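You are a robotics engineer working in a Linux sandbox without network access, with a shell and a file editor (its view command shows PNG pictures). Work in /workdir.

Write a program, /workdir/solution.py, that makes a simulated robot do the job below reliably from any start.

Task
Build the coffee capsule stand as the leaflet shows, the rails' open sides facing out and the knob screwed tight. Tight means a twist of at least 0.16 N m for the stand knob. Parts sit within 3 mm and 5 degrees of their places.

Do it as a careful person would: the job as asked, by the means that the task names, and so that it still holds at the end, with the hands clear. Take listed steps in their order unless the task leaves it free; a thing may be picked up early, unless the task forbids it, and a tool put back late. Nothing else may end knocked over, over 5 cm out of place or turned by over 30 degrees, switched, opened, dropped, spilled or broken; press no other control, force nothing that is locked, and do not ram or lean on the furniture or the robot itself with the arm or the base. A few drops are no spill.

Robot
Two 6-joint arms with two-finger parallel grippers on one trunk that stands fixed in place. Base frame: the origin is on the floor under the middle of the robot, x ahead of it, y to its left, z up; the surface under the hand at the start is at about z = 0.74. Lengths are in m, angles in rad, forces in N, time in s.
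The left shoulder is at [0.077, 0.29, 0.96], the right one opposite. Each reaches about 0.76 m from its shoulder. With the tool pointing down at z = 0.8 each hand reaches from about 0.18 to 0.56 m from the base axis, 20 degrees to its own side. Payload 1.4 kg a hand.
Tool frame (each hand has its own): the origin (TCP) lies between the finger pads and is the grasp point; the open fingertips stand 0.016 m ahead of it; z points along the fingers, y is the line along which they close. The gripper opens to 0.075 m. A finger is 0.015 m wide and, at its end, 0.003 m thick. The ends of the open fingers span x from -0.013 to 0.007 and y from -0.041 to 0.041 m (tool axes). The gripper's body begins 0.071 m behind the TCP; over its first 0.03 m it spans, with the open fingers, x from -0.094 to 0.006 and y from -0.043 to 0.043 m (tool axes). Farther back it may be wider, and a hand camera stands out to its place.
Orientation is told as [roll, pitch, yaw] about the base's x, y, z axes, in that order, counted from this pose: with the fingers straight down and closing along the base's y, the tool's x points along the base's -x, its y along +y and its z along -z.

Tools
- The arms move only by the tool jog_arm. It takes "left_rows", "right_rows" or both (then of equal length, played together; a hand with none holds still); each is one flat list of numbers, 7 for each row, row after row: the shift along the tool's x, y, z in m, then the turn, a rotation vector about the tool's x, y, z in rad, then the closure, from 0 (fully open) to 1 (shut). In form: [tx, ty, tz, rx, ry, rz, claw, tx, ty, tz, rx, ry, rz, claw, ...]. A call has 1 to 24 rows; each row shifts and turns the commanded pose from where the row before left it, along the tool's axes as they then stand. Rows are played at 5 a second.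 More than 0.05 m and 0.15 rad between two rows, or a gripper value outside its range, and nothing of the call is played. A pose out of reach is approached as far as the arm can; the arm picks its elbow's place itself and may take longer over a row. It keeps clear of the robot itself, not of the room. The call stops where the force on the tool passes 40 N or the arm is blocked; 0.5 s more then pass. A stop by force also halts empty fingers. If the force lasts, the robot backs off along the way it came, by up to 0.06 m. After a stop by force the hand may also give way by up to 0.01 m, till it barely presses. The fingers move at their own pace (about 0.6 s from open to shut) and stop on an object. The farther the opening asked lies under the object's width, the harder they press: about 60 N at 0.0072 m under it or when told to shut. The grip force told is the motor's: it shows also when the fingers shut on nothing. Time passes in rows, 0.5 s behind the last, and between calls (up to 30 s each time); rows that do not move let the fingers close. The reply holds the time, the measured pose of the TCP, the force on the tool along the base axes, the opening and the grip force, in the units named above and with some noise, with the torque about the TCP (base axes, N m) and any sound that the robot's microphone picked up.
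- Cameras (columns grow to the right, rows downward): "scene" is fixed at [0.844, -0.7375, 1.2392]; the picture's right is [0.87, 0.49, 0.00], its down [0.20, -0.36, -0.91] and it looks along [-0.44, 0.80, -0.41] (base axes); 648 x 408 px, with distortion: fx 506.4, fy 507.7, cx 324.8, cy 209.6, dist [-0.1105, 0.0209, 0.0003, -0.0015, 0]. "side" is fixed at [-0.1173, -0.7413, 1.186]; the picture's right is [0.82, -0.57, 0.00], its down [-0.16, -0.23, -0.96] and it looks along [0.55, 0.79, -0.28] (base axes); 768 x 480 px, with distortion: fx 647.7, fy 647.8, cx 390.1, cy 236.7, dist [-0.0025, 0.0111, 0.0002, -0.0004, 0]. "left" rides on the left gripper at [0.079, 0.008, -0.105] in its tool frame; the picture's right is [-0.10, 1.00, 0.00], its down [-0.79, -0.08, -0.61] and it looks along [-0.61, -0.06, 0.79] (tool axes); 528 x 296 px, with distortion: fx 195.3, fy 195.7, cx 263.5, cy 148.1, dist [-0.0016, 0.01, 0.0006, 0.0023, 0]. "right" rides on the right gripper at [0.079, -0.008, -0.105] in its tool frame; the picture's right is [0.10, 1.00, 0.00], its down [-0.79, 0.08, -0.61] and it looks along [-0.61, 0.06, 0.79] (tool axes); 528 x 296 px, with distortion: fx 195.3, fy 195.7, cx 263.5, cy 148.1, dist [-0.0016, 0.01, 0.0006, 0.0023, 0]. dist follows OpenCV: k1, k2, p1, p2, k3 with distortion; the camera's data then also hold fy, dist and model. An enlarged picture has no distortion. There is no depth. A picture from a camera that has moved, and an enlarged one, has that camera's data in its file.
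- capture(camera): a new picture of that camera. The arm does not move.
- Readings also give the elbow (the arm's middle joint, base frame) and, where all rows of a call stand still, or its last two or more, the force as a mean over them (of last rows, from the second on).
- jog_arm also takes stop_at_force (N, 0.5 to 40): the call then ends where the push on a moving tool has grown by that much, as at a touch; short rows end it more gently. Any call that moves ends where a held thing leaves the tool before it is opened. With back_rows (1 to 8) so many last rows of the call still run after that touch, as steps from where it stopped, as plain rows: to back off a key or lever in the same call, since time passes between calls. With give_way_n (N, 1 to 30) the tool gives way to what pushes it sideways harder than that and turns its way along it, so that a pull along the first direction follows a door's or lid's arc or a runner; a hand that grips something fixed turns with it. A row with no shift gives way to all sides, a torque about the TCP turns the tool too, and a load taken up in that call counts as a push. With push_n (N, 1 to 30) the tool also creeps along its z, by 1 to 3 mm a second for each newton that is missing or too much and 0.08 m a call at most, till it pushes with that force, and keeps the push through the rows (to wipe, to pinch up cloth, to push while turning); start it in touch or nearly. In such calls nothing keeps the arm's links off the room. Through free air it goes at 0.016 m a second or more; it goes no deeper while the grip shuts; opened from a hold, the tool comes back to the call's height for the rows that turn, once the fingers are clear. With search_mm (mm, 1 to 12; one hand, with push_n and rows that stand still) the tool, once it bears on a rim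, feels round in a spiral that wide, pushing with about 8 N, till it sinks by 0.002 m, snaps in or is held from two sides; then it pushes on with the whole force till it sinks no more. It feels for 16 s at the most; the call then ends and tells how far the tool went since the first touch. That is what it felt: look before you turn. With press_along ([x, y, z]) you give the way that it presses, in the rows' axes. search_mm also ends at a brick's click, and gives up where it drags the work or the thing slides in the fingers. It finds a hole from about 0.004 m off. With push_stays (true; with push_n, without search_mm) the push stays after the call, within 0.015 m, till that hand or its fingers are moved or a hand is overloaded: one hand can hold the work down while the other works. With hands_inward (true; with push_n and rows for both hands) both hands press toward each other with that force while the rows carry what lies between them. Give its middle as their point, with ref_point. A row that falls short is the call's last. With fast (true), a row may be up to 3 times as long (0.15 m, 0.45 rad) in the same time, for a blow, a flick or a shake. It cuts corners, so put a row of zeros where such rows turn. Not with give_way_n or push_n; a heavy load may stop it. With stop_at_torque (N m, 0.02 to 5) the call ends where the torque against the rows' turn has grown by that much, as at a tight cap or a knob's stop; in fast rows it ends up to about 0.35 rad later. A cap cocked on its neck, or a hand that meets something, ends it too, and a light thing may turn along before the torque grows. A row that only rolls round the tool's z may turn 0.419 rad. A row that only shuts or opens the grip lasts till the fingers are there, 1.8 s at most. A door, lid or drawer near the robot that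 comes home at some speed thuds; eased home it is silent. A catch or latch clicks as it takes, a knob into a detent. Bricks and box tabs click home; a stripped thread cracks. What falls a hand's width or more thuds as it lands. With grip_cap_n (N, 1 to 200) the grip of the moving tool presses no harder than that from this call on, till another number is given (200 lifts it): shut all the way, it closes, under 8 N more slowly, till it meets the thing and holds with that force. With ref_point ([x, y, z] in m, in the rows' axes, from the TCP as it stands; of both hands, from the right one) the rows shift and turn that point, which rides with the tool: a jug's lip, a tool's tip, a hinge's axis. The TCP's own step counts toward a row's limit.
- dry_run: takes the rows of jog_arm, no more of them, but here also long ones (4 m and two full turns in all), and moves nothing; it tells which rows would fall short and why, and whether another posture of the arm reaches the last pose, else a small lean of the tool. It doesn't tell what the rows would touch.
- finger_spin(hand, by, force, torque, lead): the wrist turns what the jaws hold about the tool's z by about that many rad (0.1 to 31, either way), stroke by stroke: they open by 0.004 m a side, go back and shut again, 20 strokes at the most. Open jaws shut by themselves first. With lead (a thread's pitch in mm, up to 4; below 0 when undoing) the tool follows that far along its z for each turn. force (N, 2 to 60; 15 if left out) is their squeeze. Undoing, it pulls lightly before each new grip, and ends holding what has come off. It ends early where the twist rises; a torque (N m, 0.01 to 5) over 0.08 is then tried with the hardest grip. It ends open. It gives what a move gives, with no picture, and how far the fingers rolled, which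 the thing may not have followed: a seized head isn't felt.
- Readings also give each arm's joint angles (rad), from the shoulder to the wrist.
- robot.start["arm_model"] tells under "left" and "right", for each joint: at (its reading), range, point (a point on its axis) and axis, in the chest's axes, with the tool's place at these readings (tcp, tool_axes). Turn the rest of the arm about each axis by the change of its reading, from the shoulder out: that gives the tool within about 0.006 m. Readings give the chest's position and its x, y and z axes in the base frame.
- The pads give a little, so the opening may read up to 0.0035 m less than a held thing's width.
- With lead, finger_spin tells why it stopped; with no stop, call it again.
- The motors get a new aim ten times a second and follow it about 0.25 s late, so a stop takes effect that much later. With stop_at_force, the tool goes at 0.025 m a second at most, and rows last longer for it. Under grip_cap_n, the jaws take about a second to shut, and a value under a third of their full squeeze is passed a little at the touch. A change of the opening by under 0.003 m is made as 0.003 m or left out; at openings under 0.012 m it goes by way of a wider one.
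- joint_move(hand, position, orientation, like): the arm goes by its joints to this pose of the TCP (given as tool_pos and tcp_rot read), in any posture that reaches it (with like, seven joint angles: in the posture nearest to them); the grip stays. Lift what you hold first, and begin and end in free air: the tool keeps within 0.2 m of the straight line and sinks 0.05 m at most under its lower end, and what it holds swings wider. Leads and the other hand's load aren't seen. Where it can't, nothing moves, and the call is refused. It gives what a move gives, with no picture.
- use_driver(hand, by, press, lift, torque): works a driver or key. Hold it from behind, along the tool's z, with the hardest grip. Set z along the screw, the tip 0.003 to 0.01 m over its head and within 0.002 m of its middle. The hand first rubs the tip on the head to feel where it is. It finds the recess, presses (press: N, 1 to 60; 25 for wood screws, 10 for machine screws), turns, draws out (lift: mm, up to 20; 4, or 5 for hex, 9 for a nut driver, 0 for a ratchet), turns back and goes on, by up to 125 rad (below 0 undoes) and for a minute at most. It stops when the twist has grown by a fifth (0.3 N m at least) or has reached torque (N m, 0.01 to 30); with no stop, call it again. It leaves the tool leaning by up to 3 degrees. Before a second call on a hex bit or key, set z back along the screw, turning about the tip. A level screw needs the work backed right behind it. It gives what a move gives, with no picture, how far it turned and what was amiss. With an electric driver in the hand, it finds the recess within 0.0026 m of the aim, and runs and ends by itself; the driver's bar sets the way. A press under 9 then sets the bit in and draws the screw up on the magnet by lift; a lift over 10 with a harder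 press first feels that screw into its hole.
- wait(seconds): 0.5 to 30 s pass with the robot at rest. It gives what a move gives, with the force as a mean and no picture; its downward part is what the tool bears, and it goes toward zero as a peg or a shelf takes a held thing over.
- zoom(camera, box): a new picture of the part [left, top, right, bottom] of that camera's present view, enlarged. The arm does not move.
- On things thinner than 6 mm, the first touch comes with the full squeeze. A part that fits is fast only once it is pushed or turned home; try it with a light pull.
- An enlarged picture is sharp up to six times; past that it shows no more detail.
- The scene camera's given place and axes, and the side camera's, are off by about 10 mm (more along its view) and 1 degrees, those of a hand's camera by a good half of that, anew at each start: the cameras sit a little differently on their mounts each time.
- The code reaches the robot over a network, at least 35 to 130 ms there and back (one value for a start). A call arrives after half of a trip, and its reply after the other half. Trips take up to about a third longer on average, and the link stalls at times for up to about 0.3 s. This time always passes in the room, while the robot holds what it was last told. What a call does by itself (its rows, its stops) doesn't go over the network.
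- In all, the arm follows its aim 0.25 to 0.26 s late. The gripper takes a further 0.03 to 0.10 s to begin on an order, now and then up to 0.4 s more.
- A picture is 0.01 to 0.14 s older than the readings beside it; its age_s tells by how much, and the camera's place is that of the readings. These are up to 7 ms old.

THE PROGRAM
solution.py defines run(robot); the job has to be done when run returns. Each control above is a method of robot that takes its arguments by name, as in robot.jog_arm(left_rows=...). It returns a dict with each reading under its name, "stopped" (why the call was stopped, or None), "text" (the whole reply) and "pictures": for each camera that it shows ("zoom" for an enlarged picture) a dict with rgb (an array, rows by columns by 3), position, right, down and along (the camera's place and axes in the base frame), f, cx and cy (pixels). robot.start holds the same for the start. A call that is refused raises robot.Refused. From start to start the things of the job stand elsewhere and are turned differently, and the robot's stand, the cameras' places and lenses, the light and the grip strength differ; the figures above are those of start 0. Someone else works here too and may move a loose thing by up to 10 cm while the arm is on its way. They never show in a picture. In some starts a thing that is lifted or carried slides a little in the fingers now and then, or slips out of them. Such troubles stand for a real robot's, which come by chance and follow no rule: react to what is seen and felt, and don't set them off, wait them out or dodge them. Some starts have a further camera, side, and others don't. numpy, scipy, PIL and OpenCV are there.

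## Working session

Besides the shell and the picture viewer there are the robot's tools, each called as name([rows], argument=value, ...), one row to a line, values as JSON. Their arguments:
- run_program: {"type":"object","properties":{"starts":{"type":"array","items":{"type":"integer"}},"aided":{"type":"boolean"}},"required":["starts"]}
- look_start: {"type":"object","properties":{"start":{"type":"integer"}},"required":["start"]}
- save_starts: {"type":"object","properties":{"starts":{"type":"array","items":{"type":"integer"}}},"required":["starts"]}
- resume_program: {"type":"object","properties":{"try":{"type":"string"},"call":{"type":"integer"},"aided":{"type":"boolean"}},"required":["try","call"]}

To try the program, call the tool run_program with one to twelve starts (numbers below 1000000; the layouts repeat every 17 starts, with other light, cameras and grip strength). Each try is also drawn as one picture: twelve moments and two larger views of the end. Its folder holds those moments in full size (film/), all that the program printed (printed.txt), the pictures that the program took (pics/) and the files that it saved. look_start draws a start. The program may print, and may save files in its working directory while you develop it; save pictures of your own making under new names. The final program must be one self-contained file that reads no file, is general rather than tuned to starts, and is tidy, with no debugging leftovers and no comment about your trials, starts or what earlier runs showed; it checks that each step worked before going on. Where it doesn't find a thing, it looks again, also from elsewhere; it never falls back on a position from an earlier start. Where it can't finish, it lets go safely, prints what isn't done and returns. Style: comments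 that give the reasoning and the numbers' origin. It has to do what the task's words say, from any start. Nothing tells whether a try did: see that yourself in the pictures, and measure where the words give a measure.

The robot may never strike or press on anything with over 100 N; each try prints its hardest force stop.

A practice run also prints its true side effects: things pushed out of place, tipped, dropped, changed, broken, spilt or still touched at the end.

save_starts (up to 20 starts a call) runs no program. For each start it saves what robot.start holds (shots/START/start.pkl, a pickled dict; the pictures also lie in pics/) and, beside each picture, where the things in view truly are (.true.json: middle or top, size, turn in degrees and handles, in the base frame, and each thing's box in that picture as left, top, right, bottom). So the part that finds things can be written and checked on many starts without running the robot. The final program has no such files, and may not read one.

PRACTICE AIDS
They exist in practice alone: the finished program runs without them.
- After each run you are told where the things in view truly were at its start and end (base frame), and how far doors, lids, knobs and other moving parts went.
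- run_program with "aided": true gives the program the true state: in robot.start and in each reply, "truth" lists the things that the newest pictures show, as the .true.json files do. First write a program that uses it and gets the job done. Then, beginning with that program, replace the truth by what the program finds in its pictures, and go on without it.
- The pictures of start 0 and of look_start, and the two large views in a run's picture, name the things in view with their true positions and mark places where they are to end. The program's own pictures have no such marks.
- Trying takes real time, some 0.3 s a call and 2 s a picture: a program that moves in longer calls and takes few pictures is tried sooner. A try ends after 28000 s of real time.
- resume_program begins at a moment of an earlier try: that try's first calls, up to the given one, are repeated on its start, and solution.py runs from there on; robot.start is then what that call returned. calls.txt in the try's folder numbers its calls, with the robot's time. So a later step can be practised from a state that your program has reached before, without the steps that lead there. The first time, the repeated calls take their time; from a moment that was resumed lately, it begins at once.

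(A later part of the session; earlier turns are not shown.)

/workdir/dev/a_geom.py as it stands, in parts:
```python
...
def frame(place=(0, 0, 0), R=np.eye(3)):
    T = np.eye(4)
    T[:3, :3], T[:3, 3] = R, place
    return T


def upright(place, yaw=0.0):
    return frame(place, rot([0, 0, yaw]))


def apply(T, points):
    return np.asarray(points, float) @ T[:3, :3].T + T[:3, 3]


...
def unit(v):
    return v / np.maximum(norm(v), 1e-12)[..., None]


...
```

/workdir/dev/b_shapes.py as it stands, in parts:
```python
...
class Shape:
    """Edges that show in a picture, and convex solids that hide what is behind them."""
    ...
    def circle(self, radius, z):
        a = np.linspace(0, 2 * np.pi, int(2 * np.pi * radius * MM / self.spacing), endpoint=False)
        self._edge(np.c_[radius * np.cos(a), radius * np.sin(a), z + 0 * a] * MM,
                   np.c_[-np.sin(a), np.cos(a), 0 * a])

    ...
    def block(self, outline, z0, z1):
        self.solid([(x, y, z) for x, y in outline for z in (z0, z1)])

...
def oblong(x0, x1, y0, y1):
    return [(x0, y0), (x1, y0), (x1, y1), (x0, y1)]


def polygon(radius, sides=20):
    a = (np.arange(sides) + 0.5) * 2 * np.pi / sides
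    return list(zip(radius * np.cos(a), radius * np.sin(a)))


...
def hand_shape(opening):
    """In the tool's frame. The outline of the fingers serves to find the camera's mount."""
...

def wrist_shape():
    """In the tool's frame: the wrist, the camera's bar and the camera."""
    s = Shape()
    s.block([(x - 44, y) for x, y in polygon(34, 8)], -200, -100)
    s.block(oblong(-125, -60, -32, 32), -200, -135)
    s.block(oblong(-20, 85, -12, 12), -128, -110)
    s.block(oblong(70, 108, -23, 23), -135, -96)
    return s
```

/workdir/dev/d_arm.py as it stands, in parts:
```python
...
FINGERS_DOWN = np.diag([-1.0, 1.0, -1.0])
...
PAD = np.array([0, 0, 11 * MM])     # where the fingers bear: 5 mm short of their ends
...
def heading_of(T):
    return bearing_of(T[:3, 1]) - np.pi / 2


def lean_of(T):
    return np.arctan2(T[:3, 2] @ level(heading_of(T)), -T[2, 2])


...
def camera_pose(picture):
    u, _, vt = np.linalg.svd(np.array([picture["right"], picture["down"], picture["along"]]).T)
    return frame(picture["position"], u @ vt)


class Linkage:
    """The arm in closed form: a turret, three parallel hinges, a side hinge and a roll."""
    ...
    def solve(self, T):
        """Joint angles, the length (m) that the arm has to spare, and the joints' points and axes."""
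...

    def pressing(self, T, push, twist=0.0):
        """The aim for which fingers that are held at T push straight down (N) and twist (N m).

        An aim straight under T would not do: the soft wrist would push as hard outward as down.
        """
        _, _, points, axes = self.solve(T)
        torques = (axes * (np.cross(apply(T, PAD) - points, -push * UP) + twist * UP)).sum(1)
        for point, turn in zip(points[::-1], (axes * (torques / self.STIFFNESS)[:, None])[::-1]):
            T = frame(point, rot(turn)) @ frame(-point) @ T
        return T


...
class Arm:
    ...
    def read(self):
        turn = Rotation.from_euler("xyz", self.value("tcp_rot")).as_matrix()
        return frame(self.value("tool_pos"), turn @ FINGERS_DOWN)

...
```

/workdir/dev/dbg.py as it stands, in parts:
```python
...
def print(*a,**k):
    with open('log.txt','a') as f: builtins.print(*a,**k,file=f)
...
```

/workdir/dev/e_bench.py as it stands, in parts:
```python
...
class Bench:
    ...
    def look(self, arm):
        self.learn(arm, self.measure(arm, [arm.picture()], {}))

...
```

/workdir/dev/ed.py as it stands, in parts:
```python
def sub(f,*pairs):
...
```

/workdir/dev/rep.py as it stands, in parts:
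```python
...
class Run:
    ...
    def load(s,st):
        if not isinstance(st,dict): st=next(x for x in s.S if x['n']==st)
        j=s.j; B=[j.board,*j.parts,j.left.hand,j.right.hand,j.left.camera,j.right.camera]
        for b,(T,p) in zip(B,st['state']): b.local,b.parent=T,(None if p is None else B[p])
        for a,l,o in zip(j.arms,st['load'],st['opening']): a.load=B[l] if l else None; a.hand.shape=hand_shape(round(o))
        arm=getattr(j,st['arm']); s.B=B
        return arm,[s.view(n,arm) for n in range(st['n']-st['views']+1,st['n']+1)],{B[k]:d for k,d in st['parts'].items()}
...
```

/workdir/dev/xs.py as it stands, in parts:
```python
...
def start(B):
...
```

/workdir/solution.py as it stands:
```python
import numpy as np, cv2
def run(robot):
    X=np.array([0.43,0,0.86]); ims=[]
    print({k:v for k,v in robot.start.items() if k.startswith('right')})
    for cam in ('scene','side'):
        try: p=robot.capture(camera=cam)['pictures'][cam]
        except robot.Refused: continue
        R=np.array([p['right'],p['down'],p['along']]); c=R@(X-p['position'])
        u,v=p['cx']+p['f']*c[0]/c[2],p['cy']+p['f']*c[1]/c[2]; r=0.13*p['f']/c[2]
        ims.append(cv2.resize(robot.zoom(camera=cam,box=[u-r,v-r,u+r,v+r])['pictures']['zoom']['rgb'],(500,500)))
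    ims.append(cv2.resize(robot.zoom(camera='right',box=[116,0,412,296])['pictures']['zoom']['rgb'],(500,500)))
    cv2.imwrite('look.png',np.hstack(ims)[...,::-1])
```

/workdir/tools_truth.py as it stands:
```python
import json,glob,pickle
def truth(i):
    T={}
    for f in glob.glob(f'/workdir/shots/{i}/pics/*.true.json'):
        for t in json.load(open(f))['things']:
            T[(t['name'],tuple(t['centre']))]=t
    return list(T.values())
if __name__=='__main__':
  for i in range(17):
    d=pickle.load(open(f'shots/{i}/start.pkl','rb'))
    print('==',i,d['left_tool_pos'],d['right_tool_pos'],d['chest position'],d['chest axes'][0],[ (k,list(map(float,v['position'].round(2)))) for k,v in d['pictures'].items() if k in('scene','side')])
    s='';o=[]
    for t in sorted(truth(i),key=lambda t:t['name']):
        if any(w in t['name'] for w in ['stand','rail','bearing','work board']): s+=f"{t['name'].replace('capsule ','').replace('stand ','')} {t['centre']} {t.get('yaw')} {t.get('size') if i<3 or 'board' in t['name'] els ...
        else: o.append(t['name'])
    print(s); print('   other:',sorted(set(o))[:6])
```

View /workdir/v/a.png

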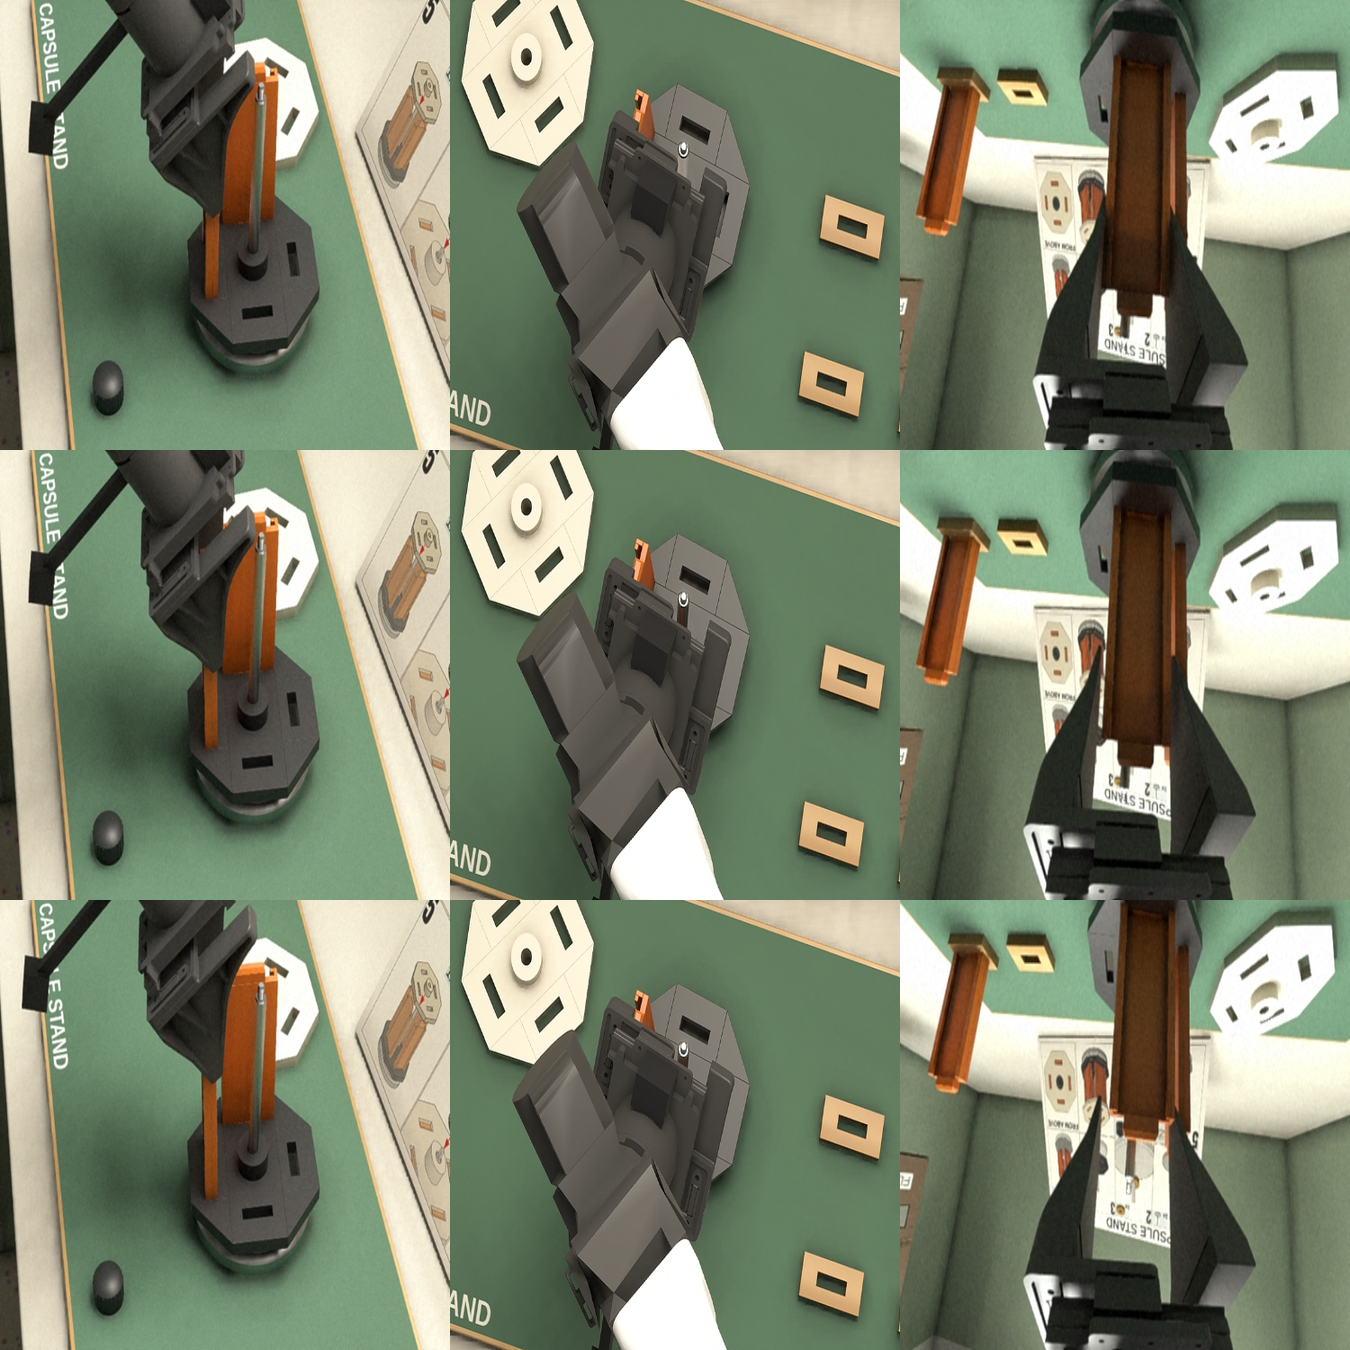

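```bash
cd /workdir && for r in 34 39 45 50; do echo == $r; ./lg 017_start$r | grep -m1 -B12 "inspect black" | grep "plan\|lower\|^ \[" ; done; ./rng 017_start50 20 66 150 | grep -v " try "; ./rng 017_start50 672 700 150
```

```text
== 34
[69] lower 12.7 l lead [-0.3 1.1 -7.4] gap 30.3 
[72] lower -1.8 l lead [ 1.9 -0.1 3.4] gap 30.3 
[80] lower 0.7 l lead [ 0.6 -0.3 -1. ] gap 30.3 
[87] plan black disc left lean 35 z 21 from 58 to seat -39 
[120] lower 0.9 l lead [ 2.9 -1.6 2.1] gap 28.4 
[124] lower 63.3 l lead [ 3.8 -1.7 1.4] gap 28.4 
 [126] heard: thud
== 39
[64] plan bearing right lean 50 z 7 from 180 to seat 24 
[94] lower 13.8 r lead [ -4.7 -3.5 -13.3] gap 30.2 
[97] lower -5.2 r lead [ 1.2 0.5 -0.5] gap 30.2 
[107] lower -2.3 r lead [3.1 3.6 3.4] gap 30.2 
[114] plan black disc left lean 40 z 21 from 42 to seat -51 
[146] lower -1.0 l lead [ 3.4 -1.9 3.4] gap 28.7 
[156] lower 0.7 l lead [ 3.5 -1.4 0.9] gap 28.7 
== 45
[41] plan bearing left lean 35 z 10 from -60 to seat -34 
[68] lower -0.3 l lead [ 2. 0.9 -0.1] gap 30.8 
[77] lower -2.9 l lead [ 1.1 0.1 -2. ] gap 30.8 
[84] plan black disc left lean 35 z 21 from 30 to seat -19 
[118] lower 12.1 l lead [ 3.9 0.3 -5.4] gap 28.6 
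[121] lower -6.1 l lead [ 5.4 -0.4 8.3] gap 28.6 
[130] lower 0.2 l lead [ 3. -1.8 2.3] gap 28.6 
== 50
[102] lower -4.6 r lead [ 1.4 -1.3 3.6] gap 30.1 
[110] lower -1.0 r lead [ 1.1 -1.5 -0.1] gap 30.1 
[117] plan black disc right lean 40 z 21 from 58 to seat 25 
[145] lower 11.1 r lead [ 2.5 -1.8 -3.2] gap 29.0 
[147] lower 8.4 r lead [-3.4 -3.9 0.7] gap 28.8 
[149] lower 5.5 r lead [-3. -4.2 1. ] gap 28.6 
[151] lower 95.2 r lead [-3. -4.2 1. ] gap 28.6 
 [153] heard: thud
[20] search foot [511.9 -48. 752.1] tilt 0.1 yaw -5 
 [22] look r 0.4/0.1 board:83 foot:94(0.4/0.0)
[22] find_stand foot [511.6 -48.2 752. ] tilt 0.0 yaw -5 
[24] search black disc [348.1 204.2 752.2] tilt 0.2 yaw -2 
[26] search cream disc [349.4 32.2 752.1] tilt 0.1 yaw 8 
[28] search knob [400.5 -125.5 752.1] tilt 0.2 yaw -3 
 [32] look l 0.9/0.4 board:100
[34] search bearing [484.6 -165.5 752. ] tilt 0.1 yaw 0 (2s)
[34] plan bearing right lean 35 z 10 from -60 to seat 25 
 [38] look r 3.4/0.8 board:100
 [41] look r 0.8/0.2 board:100
 [45] look r 0.3/0.1 beari:98(0.5/0.1)
 [48] look r 1.6/0.0 board:92 beari:98(0.3/0.0)
 [50] the right forearm leant on something, up to 4 N
 [51] the right forearm leant on something, up to 6 N
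 [52] the right forearm leant on something, up to 4 N
 [53] the right forearm leant on something, up to 6 N
 [54] the right forearm leant on something, up to 7 N
 [55] the right forearm leant on something, up to 5 N
 [56] the right forearm leant on something, up to 5 N
 [57] the right forearm leant on something, up to 6 N
 [58] the right forearm leant on something, up to 6 N
 [59] the right forearm leant on something, up to 7 N
 [60] the right forearm leant on something, up to 6 N
[60] grasp r lead [-16.7 6.9 -10.8] gap 30.1 off [1.5 -0.2 -0.7 0.2 -0.5 -0.1] 
 [61] the right forearm leant on something, up to 5 N
 [63] look r 0.8/0.2 *beari:99(3.7/0.3)
 [66] look r 3.4/0.7 foot:98(0.5/0.0) *beari:99(0.7/0.2)
[672] twist_read 0.06 lead -0.8 h 43.5 at [-1.4 2.2 177.7] F [2.1 0.6 1.4] 
[673] twist_read 0.11 lead -0.6 h 29.6 at [-1.6 2.4 177.3] F [-4.9 -3.3 -0.7] 
[674] twist_read 0.12 lead -0.6 h 15.9 at [-1.7 2.9 177.8] F [-2.7 -2.2 -2.5] 
[675] twist_read 0.07 lead -0.2 h 1.7 at [-1.8 2.7 178.3] F [2.8 -0.2 -1. ] 
[676] twist_read 0.1 lead -0.3 h -11.9 at [-1.6 2.2 178.3] F [-1.9 -3. -0.3] 
[677] twist_read 0.17 lead -1.0 h -25.0 at [-1.6 2.2 178. ] F [-3.3 -3.1 0.7] 
[680] twist_read 0.06 lead 0.6 h -27.6 at [-2.3 3.7 177.8] F [-1.4 -2.1 3.2] 
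[681] twist_read 0.13 lead 0.2 h -29.2 at [-2.3 3.9 178. ] F [-4.6 -3.9 1.3] 
[682] twist_read 0.12 lead 0.0 h -30.9 at [-1.9 4.1 178.3] F [-3.4 -4.7 1.4] 
[683] twist_read 0.31 lead 0.1 h -32.6 at [1.2 4.4 179.8] F [8.3 4.6 6.7] 
[684] twist_read 0.21 lead 0.1 h -33.4 at [2.2 3.8 179.6] F [-2.8 -4.6 1.3] 
[685] twist_read 0.27 lead -0.1 h -34.4 at [3.1 3.7 180. ] F [-1. -4.9 0.4] 
[686] twist_read 0.33 lead 0.0 h -35.5 at [5.1 3.8 180.5] F [-2.3 -3.3 -0.1] 
[688] tighten True 0.21 friction 0.06 
 [689] right hand out of reach, approached as far as the arm can: row 2 (row 2: the arm can't take that pose from this posture; short by 0.011 m and 0
 [694] look r 0.7/0.3 foot:79(1.8/0.0) black:83(0.0/1.6) rail:20(0.2/0.3) rail:76(0.7/1.1) rail:85(0.4/0.7) cream:98(0.0/0.7) knob:89(10.4/3.3)
[694] sits rail True [0.1 -0.2 0. -0.2 -0.1 -0.2]
[694] sits rail True [0. -0. 0. -0. -0. 0.]
[694] sits rail True [0. -0.7 -0.1 0.2 0.6 -1. ]
[694] sits rail True [0.4 -0.1 0.1 -0. 0.7 0.1]
[694] sits knob True [-0.1 0.2 -6.1 -0.1 0.6 -3.2]
[694] inspect knob [511.9 -48.6 929.4] tilt 0.0 yaw -5 
```

```bash
cd /workdir && sed -i 's/X=np.array(\[0.43,0,0.86\])/X=np.array([0.42,-0.22,0.88])/; s/r=0.13\*/r=0.2*/; s/box=\[u-r,v-r,u+r,v+r\]/box=[max(0,u-r),max(0,v-r),min(u+r,p["rgb"].shape[1]),min(v+r,p["rgb"].shape[0])]/' solution.py
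```

```text
(no output)
```

resume_program(try="017_start50", call=56)

```text
start 50: the program ran to its end; ended at 52 s after 5 calls; force stops 0; side effects: cs foot is still touched; picture: runs/021_start50/film.png
truly, at the start (base frame, m): thrust bearing middle [0.483, -0.167, 0.756], turned 165.0 degrees; black stand disc middle [0.347, 0.203, 0.764], turned 88.0 degrees; capsule rail middle [0.528, -0.22, 0.821], turned -90.0 degrees; capsule rail middle [0.528, -0.32, 0.821], turned -90.0 degrees; capsule rail middle [0.428, -0.22, 0.821], turned -90.0 degrees; capsule rail middle [0.428, -0.32, 0.821], turned -90.0 degrees; cream stand disc middle [0.348, 0.031, 0.764], turned 8.0 degrees; stand knob middle [0.399, -0.127, 0.763], turned -141.0 degrees; green work board middle [0.48, -0.05, 0.752], turned -90.0 degrees; capsule stand foot middle [0.51, -0.05, 0.845], turned -90.0 degrees; letter box door of flat 8 middle [0.342, -0.646, 1.007], turned to 0.0 degrees (shut 0.0, open 88.0); letter flap of flat 8 middle [0.342, -0.646, 1.04], turned to -0.0 degrees (shut 0.0, open 80.0); letter box lock of flat 8 middle [0.242, -0.66, 0.99], turned to 0.0 degrees (shut 0.0, open 90.0); letter box door of flat 6 middle [0.342, -0.646, 1.132], turned to 0.0 degrees (shut 0.0, open 88.0); letter flap of flat 6 middle [0.342, -0.646, 1.165], turned to -0.0 degrees (shut 0.0, open 80.0); letter box lock of flat 7 middle [0.512, -0.66, 0.99], turned to 0.0 degrees (shut 0.0, open 90.0)
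truly, at the end (base frame, m): thrust bearing middle [0.483, -0.167, 0.756], turned 165.0 degrees; black stand disc middle [0.347, 0.203, 0.764], turned 88.0 degrees; capsule rail middle [0.528, -0.22, 0.821], turned -90.0 degrees; capsule rail middle [0.528, -0.32, 0.821], turned -90.0 degrees; capsule rail middle [0.428, -0.22, 0.821], turned -90.0 degrees; capsule rail middle [0.428, -0.32, 0.821], turned -90.0 degrees; cream stand disc middle [0.348, 0.031, 0.764], turned 8.0 degrees; stand knob middle [0.399, -0.127, 0.763], turned -141.0 degrees; green work board middle [0.48, -0.05, 0.752], turned -90.0 degrees; capsule stand foot middle [0.51, -0.05, 0.845], turned -90.0 degrees; capsule stand leaflet middle [0.776, -0.157, 0.873], turned -85.0 degrees
truly, parts that move: letter box door of flat 8 turns from 0 (shut) to 88 (open) degrees: 0 at the start, 0 to 0 on the way, 0 at the end; letter flap of flat 8 turns from 0 (shut) to 80 (open) degrees: -0 at the start, -0 to -0 on the way, -0 at the end; letter box lock of flat 8 turns from 0 (shut) to 90 (open) degrees: 0 at the start, 0 to 0 on the way, 0 at the end; letter box door of flat 6 turns from 0 (shut) to 88 (open) degrees: 0 at the start, 0 to 0 on the way, 0 at the end; letter flap of flat 6 turns from 0 (shut) to 80 (open) degrees: -0 at the start, -0 to -0 on the way, -0 at the end; letter box lock of flat 7 turns from 0 (shut) to 90 (open) degrees: 0 at the start, 0 to 0 on the way, 0 at the end; letter box lock of flat 6 turns from 0 (shut) to 90 (open) degrees: 0 at the start, 0 to 0 on the way, 0 at the end; letter box door of flat 7 turns from 0 (shut) to 88 (open) degrees: 0 at the start, 0 to 0 on the way, 0 at the end
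{'right_tool_pos': [0.4767, -0.1548, 0.7752], 'right_tcp_rot': [0.065, -0.627, -1.068], 'right_ft_force': [0.2, -3.7, 1.6], 'right_torque': [0.06, -0.16, 0.0], 'right_grip_width': 0.048, 'right_finger_force': 0.0, 'right_joint angles': [0.475, 0.782, 0.0, 1.609, 0.651, 2.192, 1.491], 'right_elbow': [0.2432, -0.206, 1.1471], "right joints allow a turn about the tool's z of": [0.524, -3.665]}
```

View /workdir/runs/021_start50/look.png

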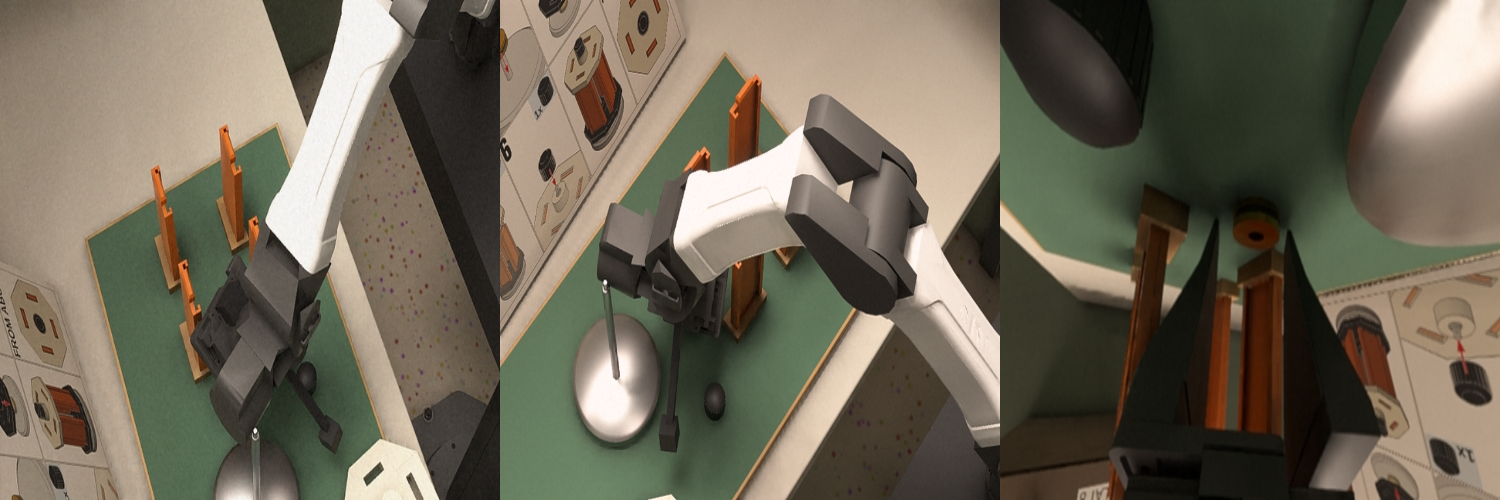

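```bash
cd /workdir && cat dev/dry.py; python3 -c "
import pickle,numpy as np
np.set_printoptions(precision=4,suppress=True)
s=pickle.load(open('shots/0/start.pkl','rb')); m=s['arm_model']['right']
for k,v in m.items(): print(k,np.array(v) if k!='note' else v)"
```

```text
"""kinematic dry run with perfect vision"""
import pickle,glob,json,time,sys,traceback
sys.path.insert(0,'/workdir')
exec(''.join(open(f).read() for f in sorted(glob.glob('/workdir/dev/[a-h]_*.py'))))
np.set_printoptions(precision=0,suppress=True,linewidth=200)
from tools_truth import truth
class Mock:
    class Refused(Exception): pass
    def __init__(s,i):
        s.start=pickle.load(open(f'/workdir/shots/{i}/start.pkl','rb')); s.n=0; s.rows=0; s.T={}; s.worst=(1,); s.slack=1
    def jog_arm(s,**k):
        side='left' if 'left_rows' in k else 'right'; arm=getattr(s.job,side); T=s.T.get(side,arm.read); s.n+=1
        for r in np.reshape(k[side+'_rows'],(-1,7)):
            assert norm(r[:3])<=.05 and norm(r[3:6])<=.15,r
            T=T@frame(r[:3],rot(r[3:6])); s.rows+=1
            if arm.linkage.slack(T)<s.slack: s.slack=arm.linkage.slack(T); s.where='<'.join(f.name for f in traceback.extract_stack()[-3:-7:-1])
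        s.T[side]=T; w=(1-r[6])*75
        if w==0: w=min((p for p in s.job.parts[1:] if p.known),key=lambda p:norm(p.outline-apply(T,PAD)).min()+.1*norm(p.place-apply(T,PAD))).width if not arm.load else arm.load.width
        tq=.4 if s.job.knob.known and s.job.knob.place[2]<BOARD_Z+KNOB_SEAT-.002 else .05
        return {'stopped':None,side+'_tool_pos':T[:3,3],side+'_tcp_rot':Rotation.from_matrix(T[:3,:3]@FINGERS_DOWN).as_euler('xyz'),side+'_grip_width':w*MM,side+'_torque':[0,0,tq]}
share_met=lambda *a:1.0
Arm.picture=lambda s,p=None:None
class Dry(Job):
    log=[]
    def find_board(s):
        s.board.local=frame([*s.true['foot'][:2,3],BOARD_Z])
        for a in s.arms: a.move(frame([.34,a.sign*.28,1],attitude(-a.sign*45*DEG,20*DEG)))
        s.setup(s)
    def measure(s,*a): return []
    def search(s,p,arm,expected=(),height=0):
        if p.last_pose is None or p.name=='foot':
            p.put(s.true[p.name])
            if p is s.ring:
                o=list(s.viewpoints(s.board.place+CELLS[:2])); a,T,_=o[s.rng.integers(len(o))]; s.travel(a,T)
        else: p.put(p.last_pose)
        return True
    def lower(s,arm,goal,sag,stride=.005):
        Job.lower(s,arm,goal,sag,.02) if goal[2,3]>.7 else 0
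        floor=BOARD_Z-(arm.load.shape.cloud@goal[2,:3]).min()
        arm.move(raised(goal,max(.004,floor-goal[2,3]))@inv(arm.load.local)); return .004
    def sight_knob(s,arm): s.knob.local[2,3]=max(KNOB_SEAT,s.kz); s.kz-=.0006
    def leave_knob(s,arm): Job.leave_knob(s,arm); s.knob.local[2,3]=max(KNOB_SEAT,s.kz); arm.move(s.knob_grip(heading_of(arm.pose),35*DEG))
    def start_thread(s,arm,goal,depth):
        s.kz=KNOB_START; P=Linkage.pressing; Linkage.pressing=lambda l,T,p,t=0:P(l,T,max(p,0),t)
        try: Job.start_thread(s,arm,goal,depth)
        finally: Linkage.pressing=P
    def plan(s,p,*a,**k):
        r=Job.plan(s,p,*a,**k); s.log.append(p.name[:2]+(f':{r[0].side[0]}{lean_of(r[1])/DEG:.0f}{r[2].name[:2]}'+'D'*(p.name=='rail' and bool(r[1][2,3]<.037)) if r else '-')); return r
    def learn(s,*a): pass
    def grasp(s,arm,p,hold):
        Job.grasp(s,arm,p,hold)
        if s.log[-1][-1]=='-': s.log.append(f'G{arm.side[0]}{lean_of(arm.pose)/DEG:.0f}')
    def shove(s,p):
        o=min(s.shoves(p),key=lambda x:x[0],default=None); P=p.pose; Job.shove(s,p); d=o[2][-1][:3,3]-o[2][0][:3,3]; s.log.append(f'shove{o[1].side[0]}{bearing_of(d)/DEG:.0f}')
        P=frame(.85*d)@P; p.last_pose=flattened(p,P) if p.name=='rail' else P
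    def swivel(s,arm):
        s.log.append(f'sw{lean_of(inv(arm.load.local))/DEG:.0f}'); Job.swivel(s,arm)
    def put_aside(s,arm):
        p=arm.load; Job.put_aside(s,arm); t=tilt_of(p.pose)/DEG; s.log.append(f'put{t:.0f}')
        if p.name=='rail' and t>5: p.put(flattened(p,p.pose))
        if p.name!='rail':
            z=p.pose[:3,2]; p.put(p.resting(np.r_[p.place[:2],BOARD_Z],rot([0,0,bearing_of(z)])@rot([0,(0 if t<50 else 90 if t<118 else 180)*DEG,0])))
    def advance(s):
        s.before(s)
        if s.to_do()[0] is s.cream and not hasattr(s,'su'):
            s.su=1
            for r in s.rails[:2]: s.stand_up(r); s.log.append('up'+s.busy.side[0])
        Job.advance(s)
    def recover(s):
        s.bad+=1
        if s.bad>3: raise Hopeless('dry')
        Job.recover(s)
def dry(i,setup=lambda j:0,seed=0,before=lambda j:0):
    m=Mock(i); j=m.job=Dry(m); j.before=before; j.log=[]; j.bad=0; j.setup=setup; j.rng=np.random.default_rng(seed); j.true={'foot':frame([.41,.05,BOARD_Z] if i==10 else [.46,-.05,BOARD_Z])}
    for t in truth(i):
        for name,word,dz in (('foot','foot',0),('bearing','bearing',0),('black disc','black',0),('cream disc','cream',0),('knob','knob',0)):
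            if word in t['name']:
                j.true[name]=upright([*t['centre'][:2],BOARD_Z],t.get('yaw',0)*DEG*(name!='foot'))
                if t.get('tilt',0)>20: j.true[name]=frame([t['centre'][0]+.003,t['centre'][1],.750],rot([0,-40*DEG,0]))
    t=time.time()
    try: j.build(); [j.park(a) for a in j.arms]; res='ok'
    except (Trouble,Hopeless) as e: res='FAIL '+str(e)
    log=' '.join(k+(f'x{n}' if n>1 else '') for k,n in ((k,len(list(g))) for k,g in itertools.groupby(j.log)))
    print(i,res,m.n,'%.0fs'%(time.time()-t),'slack %.0f'%(m.slack/MM),m.where if m.slack<.006 else '',log,flush=True); return j
if __name__=='__main__':
    for i in map(int,sys.argv[1:]): dry(i,seed=i)
at [-0.6082  0.0909  0.      1.6052  1.4327  1.572  -0.6067]
range [[-2.5831  3.0194]
 [-1.5359  2.0595]
 [ 0.      0.    ]
 [ 0.0349  3.0543]
 [-1.5359  1.5359]
 [ 0.0349  3.1067]
 [-2.0595  2.0595]]
point [[ 0.06   -0.3    -0.0409]
 [ 0.0764 -0.3114  0.    ]
 [ 0.0764 -0.3114  0.    ]
 [ 0.0961 -0.3251  0.2629]
 [ 0.3017 -0.4683  0.2918]
 [ 0.3349 -0.4914  0.2183]
 [ 0.3028 -0.4691  0.1825]]
axis [[ 0.      0.      1.    ]
 [ 0.5714  0.8206  0.    ]
 [ 0.      0.      0.    ]
 [ 0.5714  0.8206  0.    ]
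 [ 0.5714  0.8206  0.    ]
 [-0.8206  0.5714 -0.0128]
 [ 0.0098 -0.0083 -0.9999]]
slides [False False False False False False False]
tcp [ 0.2601 -0.4702  0.0511]
tool_axes [[-1.      0.0015 -0.0098]
 [ 0.0016  1.     -0.0082]
 [ 0.0098 -0.0083 -0.9999]]
```

```bash
cd /workdir/dev && cat ed.py && python3 - <<'E'
from ed import sub
sub('b_shapes.py','''def wrist_shape():
    """In the tool's frame: the wrist, the camera's bar and the camera."""
    s = Shape()
    s.block([(x - 44, y) for x, y in polygon(34, 8)], -200, -100)
    s.block(oblong(-125, -60, -32, 32), -200, -135)
    s.block(oblong(-20, 85, -12, 12), -128, -110)
    s.block(oblong(70, 108, -23, 23), -135, -96)
    return s
''','''def wrist_shape():
    """In the tool's frame: the wrist, the camera's bar and the camera."""
    s = Shape()
    s.block([(x - 44, y) for x, y in polygon(34, 8)], -200, -100)
    s.block(oblong(-20, 85, -12, 12), -128, -110)
    s.block(oblong(70, 108, -23, 23), -135, -96)
    return s


@functools.cache
def link_shapes():
    """The forearm's lower half, and the link after it with its motor. Each ends at z = 0."""
    forearm, knuckle = Shape(), Shape()
    forearm.block(polygon(38, 8), -120, 30)
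    knuckle.block(oblong(-92, -25, -32, 32), -60, 32)
    return forearm, knuckle
''')
sub('d_arm.py','''    def pressing(self, T, push, twist=0.0):
        """The aim for which fingers that are held at T push straight down (N) and twist (N m).
''','''    def bulk(self, T):
        """Points all over the two links behind the wrist, which don't roll with the tool."""
        _, _, points, axes = self.solve(T)
        return np.vstack([apply(frame(end, np.c_[np.cross(axes[1], z), axes[1], z]), shape.cloud)
                          for shape, end, z in zip(link_shapes(), points[3:5], unit(points[3:5] - points[2:4]))])

    def pressing(self, T, push):
        """The aim for which fingers that are held at T push straight down (N).
''',('''(axes * (np.cross(apply(T, PAD) - points, -push * UP) + twist * UP)).sum(1)''','''(axes * np.cross(apply(T, PAD) - points, -push * UP)).sum(1)'''))
E
cd /workdir; ls runs/021_start50/pics runs/020_start34/pics; cat > /tmp/o.py <<'E'
import pickle,glob,json
exec(''.join(open(f).read() for f in sorted(glob.glob('/workdir/dev/[a-h]_*.py'))))
np.set_printoptions(precision=1,suppress=True)
s=pickle.load(open('shots/0/start.pkl','rb')); L=Linkage(s['arm_model']['right'],np.array(s['chest position']))
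out=[]
for run,pos,r,foot in (('021_start50',[0.4767, -0.1548, 0.7752],[0.065, -0.627, -1.068],(.51,-.05)),('020_start34',[0.4123, 0.0149, 0.9162],[-0.037, -0.74, -0.178],(.46,0))):
    T=frame(pos,Rotation.from_euler('xyz',r).as_matrix()@FINGERS_DOWN)
    _,_,P,A=L.solve(T); z=unit(P[4]-P[3]); K=frame(P[4],np.c_[np.cross(A[1],z),A[1],z]); print(apply(inv(K),[*foot,BOARD_Z+ROD_TOP])/MM)
    for f in sorted(glob.glob(f'runs/{run}/pics/*.json')):
        if 'zoom' in f or 'right' in f or 'left' in f or '000' in f: continue
        p=json.load(open(f)); im=cv2.resize(cv2.imread(f[:-4]+'png'),None,fx=3,fy=3,interpolation=cv2.INTER_CUBIC); Kc=np.array([[p['f'],0,p['cx']],[0,p['fy'],p['cy']],[0,0,1]])
        pr=lambda X:3*cv2.projectPoints(apply(inv(camera_pose(p)),X),np.zeros(3),np.zeros(3),Kc,np.array(p['dist'],float))[0][:,0]
        for X,c in ((L.bulk(T),(0,0,255)),(apply(T,np.vstack([wrist_shape().cloud,hand_shape(48).cloud])),(0,255,255)),(np.array([[*foot,BOARD_Z+ROD_TOP*k/50] for k in range(51)]),(255,0,255))):
            for q in pr(X): cv2.circle(im,tuple(int(v) for v in q),1,c,-1)
        u,v=pr(P[4][None])[0].astype(int); im=cv2.copyMakeBorder(im,300,300,300,300,0); out.append(im[v+50:v+600,u+50:u+550])
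cv2.imwrite('v/a.png',np.hstack(out))
E
python3 /tmp/o.py
```

```text
def sub(f,*pairs):
    s=open(f).read()
    for a,b in zip(pairs[::2],pairs[1::2]):
        if isinstance(a,tuple):
            i=s.index(a[0]); j=s.index(a[1],i) if a[1] else len(s); s=s[:i]+b+s[j:]
        else:
            assert a in s,(f,a); s=s.replace(a,b)
    open(f,'w').write(s)
runs/020_start34/pics:
249_scene.json
249_scene.png
250_zoom.json
250_zoom.png
251_side.json
251_side.png
252_zoom.json
252_zoom.png
253_zoom.json
253_zoom.png

runs/021_start50/pics:
067_scene.json
067_scene.png
068_zoom.json
068_zoom.png
069_side.json
069_side.png
070_zoom.json
070_zoom.png
071_zoom.json
071_zoom.png
[-89.8  16.5   6.1]
[   0.2 -118.8  140.3]
```

View /workdir/v/a.png

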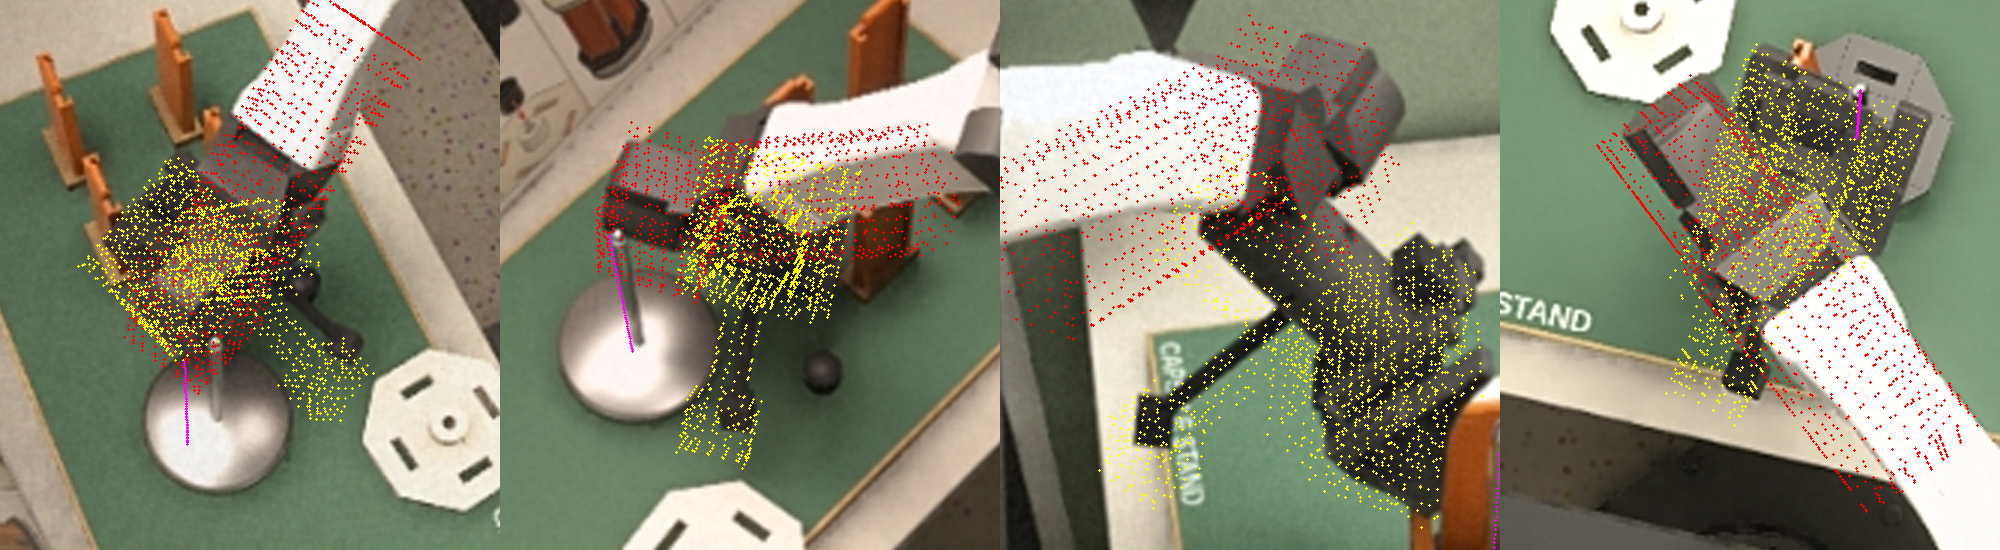

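```bash
cd /workdir && for r in 017_start34 017_start39 017_start45; do echo == $r $(grep -c "look.*knob" runs/$r/log.txt); grep -B13 "tighten True" runs/$r/log.txt | grep "twist_read\|tighten" | sed 's/  */ /g;s/twist_read//'; grep "tighten False" runs/$r/log.txt; done; echo; python3 - <<'E'
import pickle,numpy as np
for r in (34,39,45,50):
    f=open(f'/workdir/runs/017_start{r}/states.pkl','rb'); S=[]
    try:
        while 1: S.append(pickle.load(f))
    except EOFError: pass
    print(r,[(s['n'],round(s['state'][9][0][2,3]*1000,1)) for s in S if s['state'][9][1]==1 and s['state'][9][0] is not None][-26:].__repr__().replace('np.float64',''))
E
```

```text
== 017_start34 48
[948]  0.2 lead -1.2 h 0.3 at [ 2.1 0.7 176. ] F [-0.1 -2.9 5.6] 
[949]  0.37 lead -1.5 h -0.6 at [ 2.2 1.1 176.5] F [ 4.9 -7.7 8.3] 
[950]  0.28 lead -1.3 h -1.1 at [ 1.9 0.8 176. ] F [-1.5 -2. 5.4] 
[951]  0.29 lead -1.7 h -1.5 at [ 1.9 0.8 176.1] F [ 0.1 -2.6 6.7] 
[952]  0.32 lead -1.4 h -2.5 at [ 2. 1. 176.] F [-0.5 -3.2 6.2] 
[953]  0.29 lead -1.4 h -3.1 at [ 1.9 1. 176. ] F [-2.2 -2.2 5.4] 
[954]  0.33 lead -1.6 h -3.6 at [ 2. 0.9 176. ] F [ 0. -3.3 7.2] 
[955]  0.26 lead -1.4 h -4.3 at [ 1.9 1. 175.9] F [-2.8 -1.4 5.9] 
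[956]  0.28 lead -1.4 h -5.2 at [ 1.9 0.9 175.9] F [-3.1 -0.6 5. ] 
[957]  0.23 lead -1.8 h -5.6 at [ 1.9 0.9 176. ] F [-0.6 -2.5 5.2] 
[958]  0.29 lead -1.6 h -6.9 at [ 2.1 0.9 176.2] F [-0.8 -2.6 5. ] 
[959]  0.39 lead -1.9 h -7.3 at [ 2. 0.9 176.1] F [-0.4 -3.2 6.3] 
[960]  0.38 lead -2.0 h -7.3 at [ 2.1 0.9 176.1] F [-0.6 -2.5 5.6] 
[962] tighten True 0.33 friction 0.05 
== 017_start39 38
[1050]  0.33 lead 0.1 h -28.1 at [ -3. 3. 176.4] F [-0.4 -4.6 1.1] 
[1051]  0.22 lead 0.2 h -28.7 at [ -2.8 3. 176.4] F [2.9 0.9 4.7] 
[1052]  0.37 lead -0.1 h -29.5 at [ -2.9 3.2 176.5] F [ 0.4 -1.7 3.1] 
[1053]  0.22 lead -0.3 h -29.7 at [ -2.9 3.2 176.4] F [ 1.4 -2.9 3.7] 
[1054]  0.25 lead -0.5 h -30.6 at [ -2.9 3.4 176.5] F [2.3 0.6 4.7] 
[1055]  0.33 lead -0.5 h -31.6 at [ -3.1 3.6 176.6] F [ 1.2 -2. 4. ] 
[1056]  0.32 lead -0.2 h -32.3 at [ -3.2 3.6 176.6] F [-1.3 -3.1 2.3] 
[1057]  0.24 lead -0.5 h -32.6 at [ -3.2 3.5 176.7] F [-0.9 -5. 1.2] 
[1058]  0.32 lead -0.0 h -34.1 at [ -3.3 4. 176.8] F [-1.3 -5. 1.7] 
[1059]  0.25 lead -0.3 h -34.5 at [ -3.4 3.9 176.8] F [-0.9 -4.3 1.5] 
[1060]  0.34 lead -0.5 h -35.2 at [ -3.2 4.4 177. ] F [-2.3 -4.4 0.8] 
[1061]  0.17 lead -0.3 h -35.9 at [ -3. 4.7 177.2] F [2.4 2.6 5.6] 
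[1062]  -0.05 lead -1.2 h -36.4 at [ -1.9 5.4 177.1] F [ -9.6 -12.8 -0.4] 
[1064] tighten True 0.28 friction 0.05 
== 017_start45 44
[648]  0.23 lead -1.7 h 13.5 at [ 0.6 0.3 176. ] F [ 1.4 -2.5 4.8] 
[649]  0.32 lead -1.4 h 12.0 at [ 0.4 0.4 176. ] F [ 2. -2.7 3.5] 
[650]  0.29 lead -1.9 h 12.0 at [ 0.4 0.4 176. ] F [ 1.5 -1.8 3.6] 
[651]  0.19 lead -1.9 h 11.3 at [ 0.5 0.3 175.9] F [ 0.9 -1.7 4.3] 
[652]  0.25 lead -1.8 h 9.9 at [ 0.4 0.3 176. ] F [ 1.3 -1.6 2.6] 
[653]  0.24 lead -1.6 h 8.7 at [ 0.3 0.5 175.9] F [ 1.7 -1.9 5. ] 
[654]  0.25 lead -1.7 h 7.8 at [ 0.3 0.5 175.9] F [ 2. -1.1 4.6] 
[655]  0.49 lead -2.2 h 7.4 at [ 0.3 0.5 175.9] F [ 3.4 -3.2 4.4] 
[656]  0.31 lead -2.2 h 7.3 at [ 0.3 0.5 175.9] F [ 1.9 -3.4 4.6] 
[657]  0.48 lead -2.4 h 6.9 at [ 0.2 0.5 175.9] F [ 0.1 -1.6 3. ] 
[658]  0.29 lead -2.3 h 6.8 at [ 0.1 0.4 175.9] F [ 1.1 -0.8 2.7] 
[659]  0.34 lead -2.7 h 6.5 at [ 0. 0.2 175.9] F [-1.4 -1.2 3.5] 
[660]  0.46 lead -2.6 h 5.9 at [ -0. 0.6 175.9] F [-1.4 -1.2 2.9] 
[662] tighten True 0.29 friction 0.05 

34 [(813, (181.3)), (813, (181.2)), (824, (181.1)), (824, (180.9)), (824, (180.9)), (832, (180.5)), (832, (180.6)), (832, (180.6)), (840, (180.7)), (840, (180.3)), (840, (180.3)), (848, (180.0)), (848, (180.1)), (848, (180.1)), (859, (179.7)), (868, (178.6)), (876, (178.8)), (887, (178.7)), (896, (178.6)), (905, (177.4)), (921, (177.9)), (938, (177.6)), (938, (177.5)), (938, (177.5)), (969, (177.3)), (969, (177.5))]
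39 [(864, (183.2)), (867, (183.1)), (870, (183.2)), (878, (183.7)), (886, (182.7)), (894, (182.0)), (902, (182.1)), (902, (182.2)), (902, (182.3)), (910, (181.5)), (919, (182.0)), (919, (181.6)), (919, (181.6)), (927, (181.4)), (936, (180.7)), (944, (180.7)), (952, (180.1)), (960, (180.7)), (968, (179.7)), (976, (180.2)), (984, (179.1)), (992, (178.8)), (1000, (178.3)), (1008, (177.8)), (1023, (177.6)), (1071, (178.3))]
45 [(511, (181.5)), (511, (182.1)), (511, (182.1)), (520, (180.8)), (528, (180.9)), (536, (180.3)), (536, (181.1)), (536, (181.1)), (544, (179.9)), (552, (179.4)), (562, (179.6)), (570, (179.4)), (578, (178.6)), (586, (178.5)), (594, (178.6)), (603, (178.2)), (611, (178.4)), (611, (178.4)), (611, (178.5)), (619, (177.6)), (619, (178.1)), (619, (178.0)), (634, (177.5)), (634, (177.7)), (634, (177.6)), (669, (177.2))]
50 [(523, (182.8)), (523, (182.2)), (531, (183.2)), (531, (181.9)), (531, (181.9)), (539, (181.6)), (549, (181.5)), (549, (181.3)), (558, (180.8)), (558, (181.0)), (567, (181.3)), (575, (181.0)), (583, (181.3)), (592, (180.6)), (592, (179.9)), (592, (179.9)), (600, (181.2)), (609, (180.4)), (620, (179.6)), (629, (179.3)), (638, (179.8)), (649, (179.1)), (666, (177.8)), (666, (177.9)), (666, (177.9)), (694, (187.8))]
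```

```bash
cd /workdir && grep -h "out of reach" runs/01[2-7]*/log.txt | cut -c1-330 | sort | uniq | head -8; cat > /tmp/o.py <<'E'
import pickle,glob,json
exec(''.join(open(f).read() for f in sorted(glob.glob('/workdir/dev/[a-h]_*.py'))))
np.set_printoptions(precision=2,suppress=True)
s=pickle.load(open('shots/0/start.pkl','rb'))
for r,n,hs in ((50,666,(-25,-31,-35.5)),(39,1023,(-28,-36.4))):
    f=open(f'/workdir/runs/017_start{r}/states.pkl','rb')
    while 1:
        S=pickle.load(f)
        if S['n']==n: break
    L=Linkage(s['arm_model'][S['arm']],np.array(s['chest position']))
    T=S['state'][10+(S['arm']=='right')][0]; rod=S['state'][1][0][:3,3]
    print(S['arm'],heading_of(T)/DEG,lean_of(T)/DEG,S['err'][0]/np.r_[[MM]*3,[DEG]*3]); dq=L.solve(S['read'])[0]-L.solve(T)[0]
    for h in (heading_of(T)/DEG,30,0,*hs):
        U=upright(rod,h*DEG-heading_of(T))@frame(-rod)@T; V=upright(rod,.01)@frame(-rod)@U
        print(round(h),L.solve(U)[0]+dq,'%.3f'%L.solve(U)[1],(L.solve(V)[0]-L.solve(U)[0])/.01)
E
python3 /tmp/o.py
```

```text
   [202]  left hand out of reach, approached as far as the arm can: row 1 (row 1: joint 4 at its end (1 is at the shoulder); short by 0.006 m and 0.0 rad) | stops so far: 2, the hardest at 42 N
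   [689]  right hand out of reach, approached as far as the arm can: row 2 (row 2: the arm can't take that pose from this posture; short by 0.011 m and 0.035 rad)
right 83.85746561090252 35.09721893371485 [ 0.28 -7.28 -8.81 -2.3   4.7  -1.4 ]
84 [ 0.41  0.72  0.97  1.04  2.11 -0.99] 0.021 [-0.06  0.7  -1.3   1.19  0.34 -1.16]
30 [ 0.51  0.45  1.45  0.54  1.59 -0.03] 0.069 [-0.14  0.02 -0.03  0.03  0.66 -0.93]
0 [0.58 0.51 1.34 0.67 1.26 0.47] 0.056 [-0.12 -0.25  0.44 -0.51  0.57 -1.01]
-25 [0.62 0.69 1.02 1.01 1.06 0.94] 0.024 [-0.07 -0.62  1.14 -1.1   0.36 -1.16]
-31 [0.63 0.77 0.88 1.14 1.02 1.07] 0.015 [-0.06 -0.83  1.57 -1.36  0.29 -1.19]
-36 [0.63 0.85 0.72 1.26 1.   1.16] 0.007 [-0.05 -1.21  2.33 -1.78  0.23 -1.21]
right -268.54600899794997 34.943855500620415 [ 5.75 -2.8  -7.44 -3.78  3.28 -1.18]
-269 [ 0.55  0.62  1.16  0.95  2.12 -0.97] 0.035 [-0.07  0.52 -0.94  1.    0.36 -1.17]
30 [0.68 0.43 1.5  0.53 1.51 0.11] 0.075 [-0.13 -0.08  0.14 -0.14  0.64 -0.94]
0 [0.74 0.54 1.31 0.75 1.2  0.63] 0.051 [-0.09 -0.35  0.62 -0.68  0.5  -1.05]
-28 [0.77 0.83 0.76 1.26 1.02 1.18] 0.008 [-0.03 -1.14  2.18 -1.69  0.21 -1.2 ]
-36 [0.77 1.01 0.41 1.53 1.   1.36] -0.007 [-0.01 -0.08  0.   -0.6   0.11 -1.22]
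```

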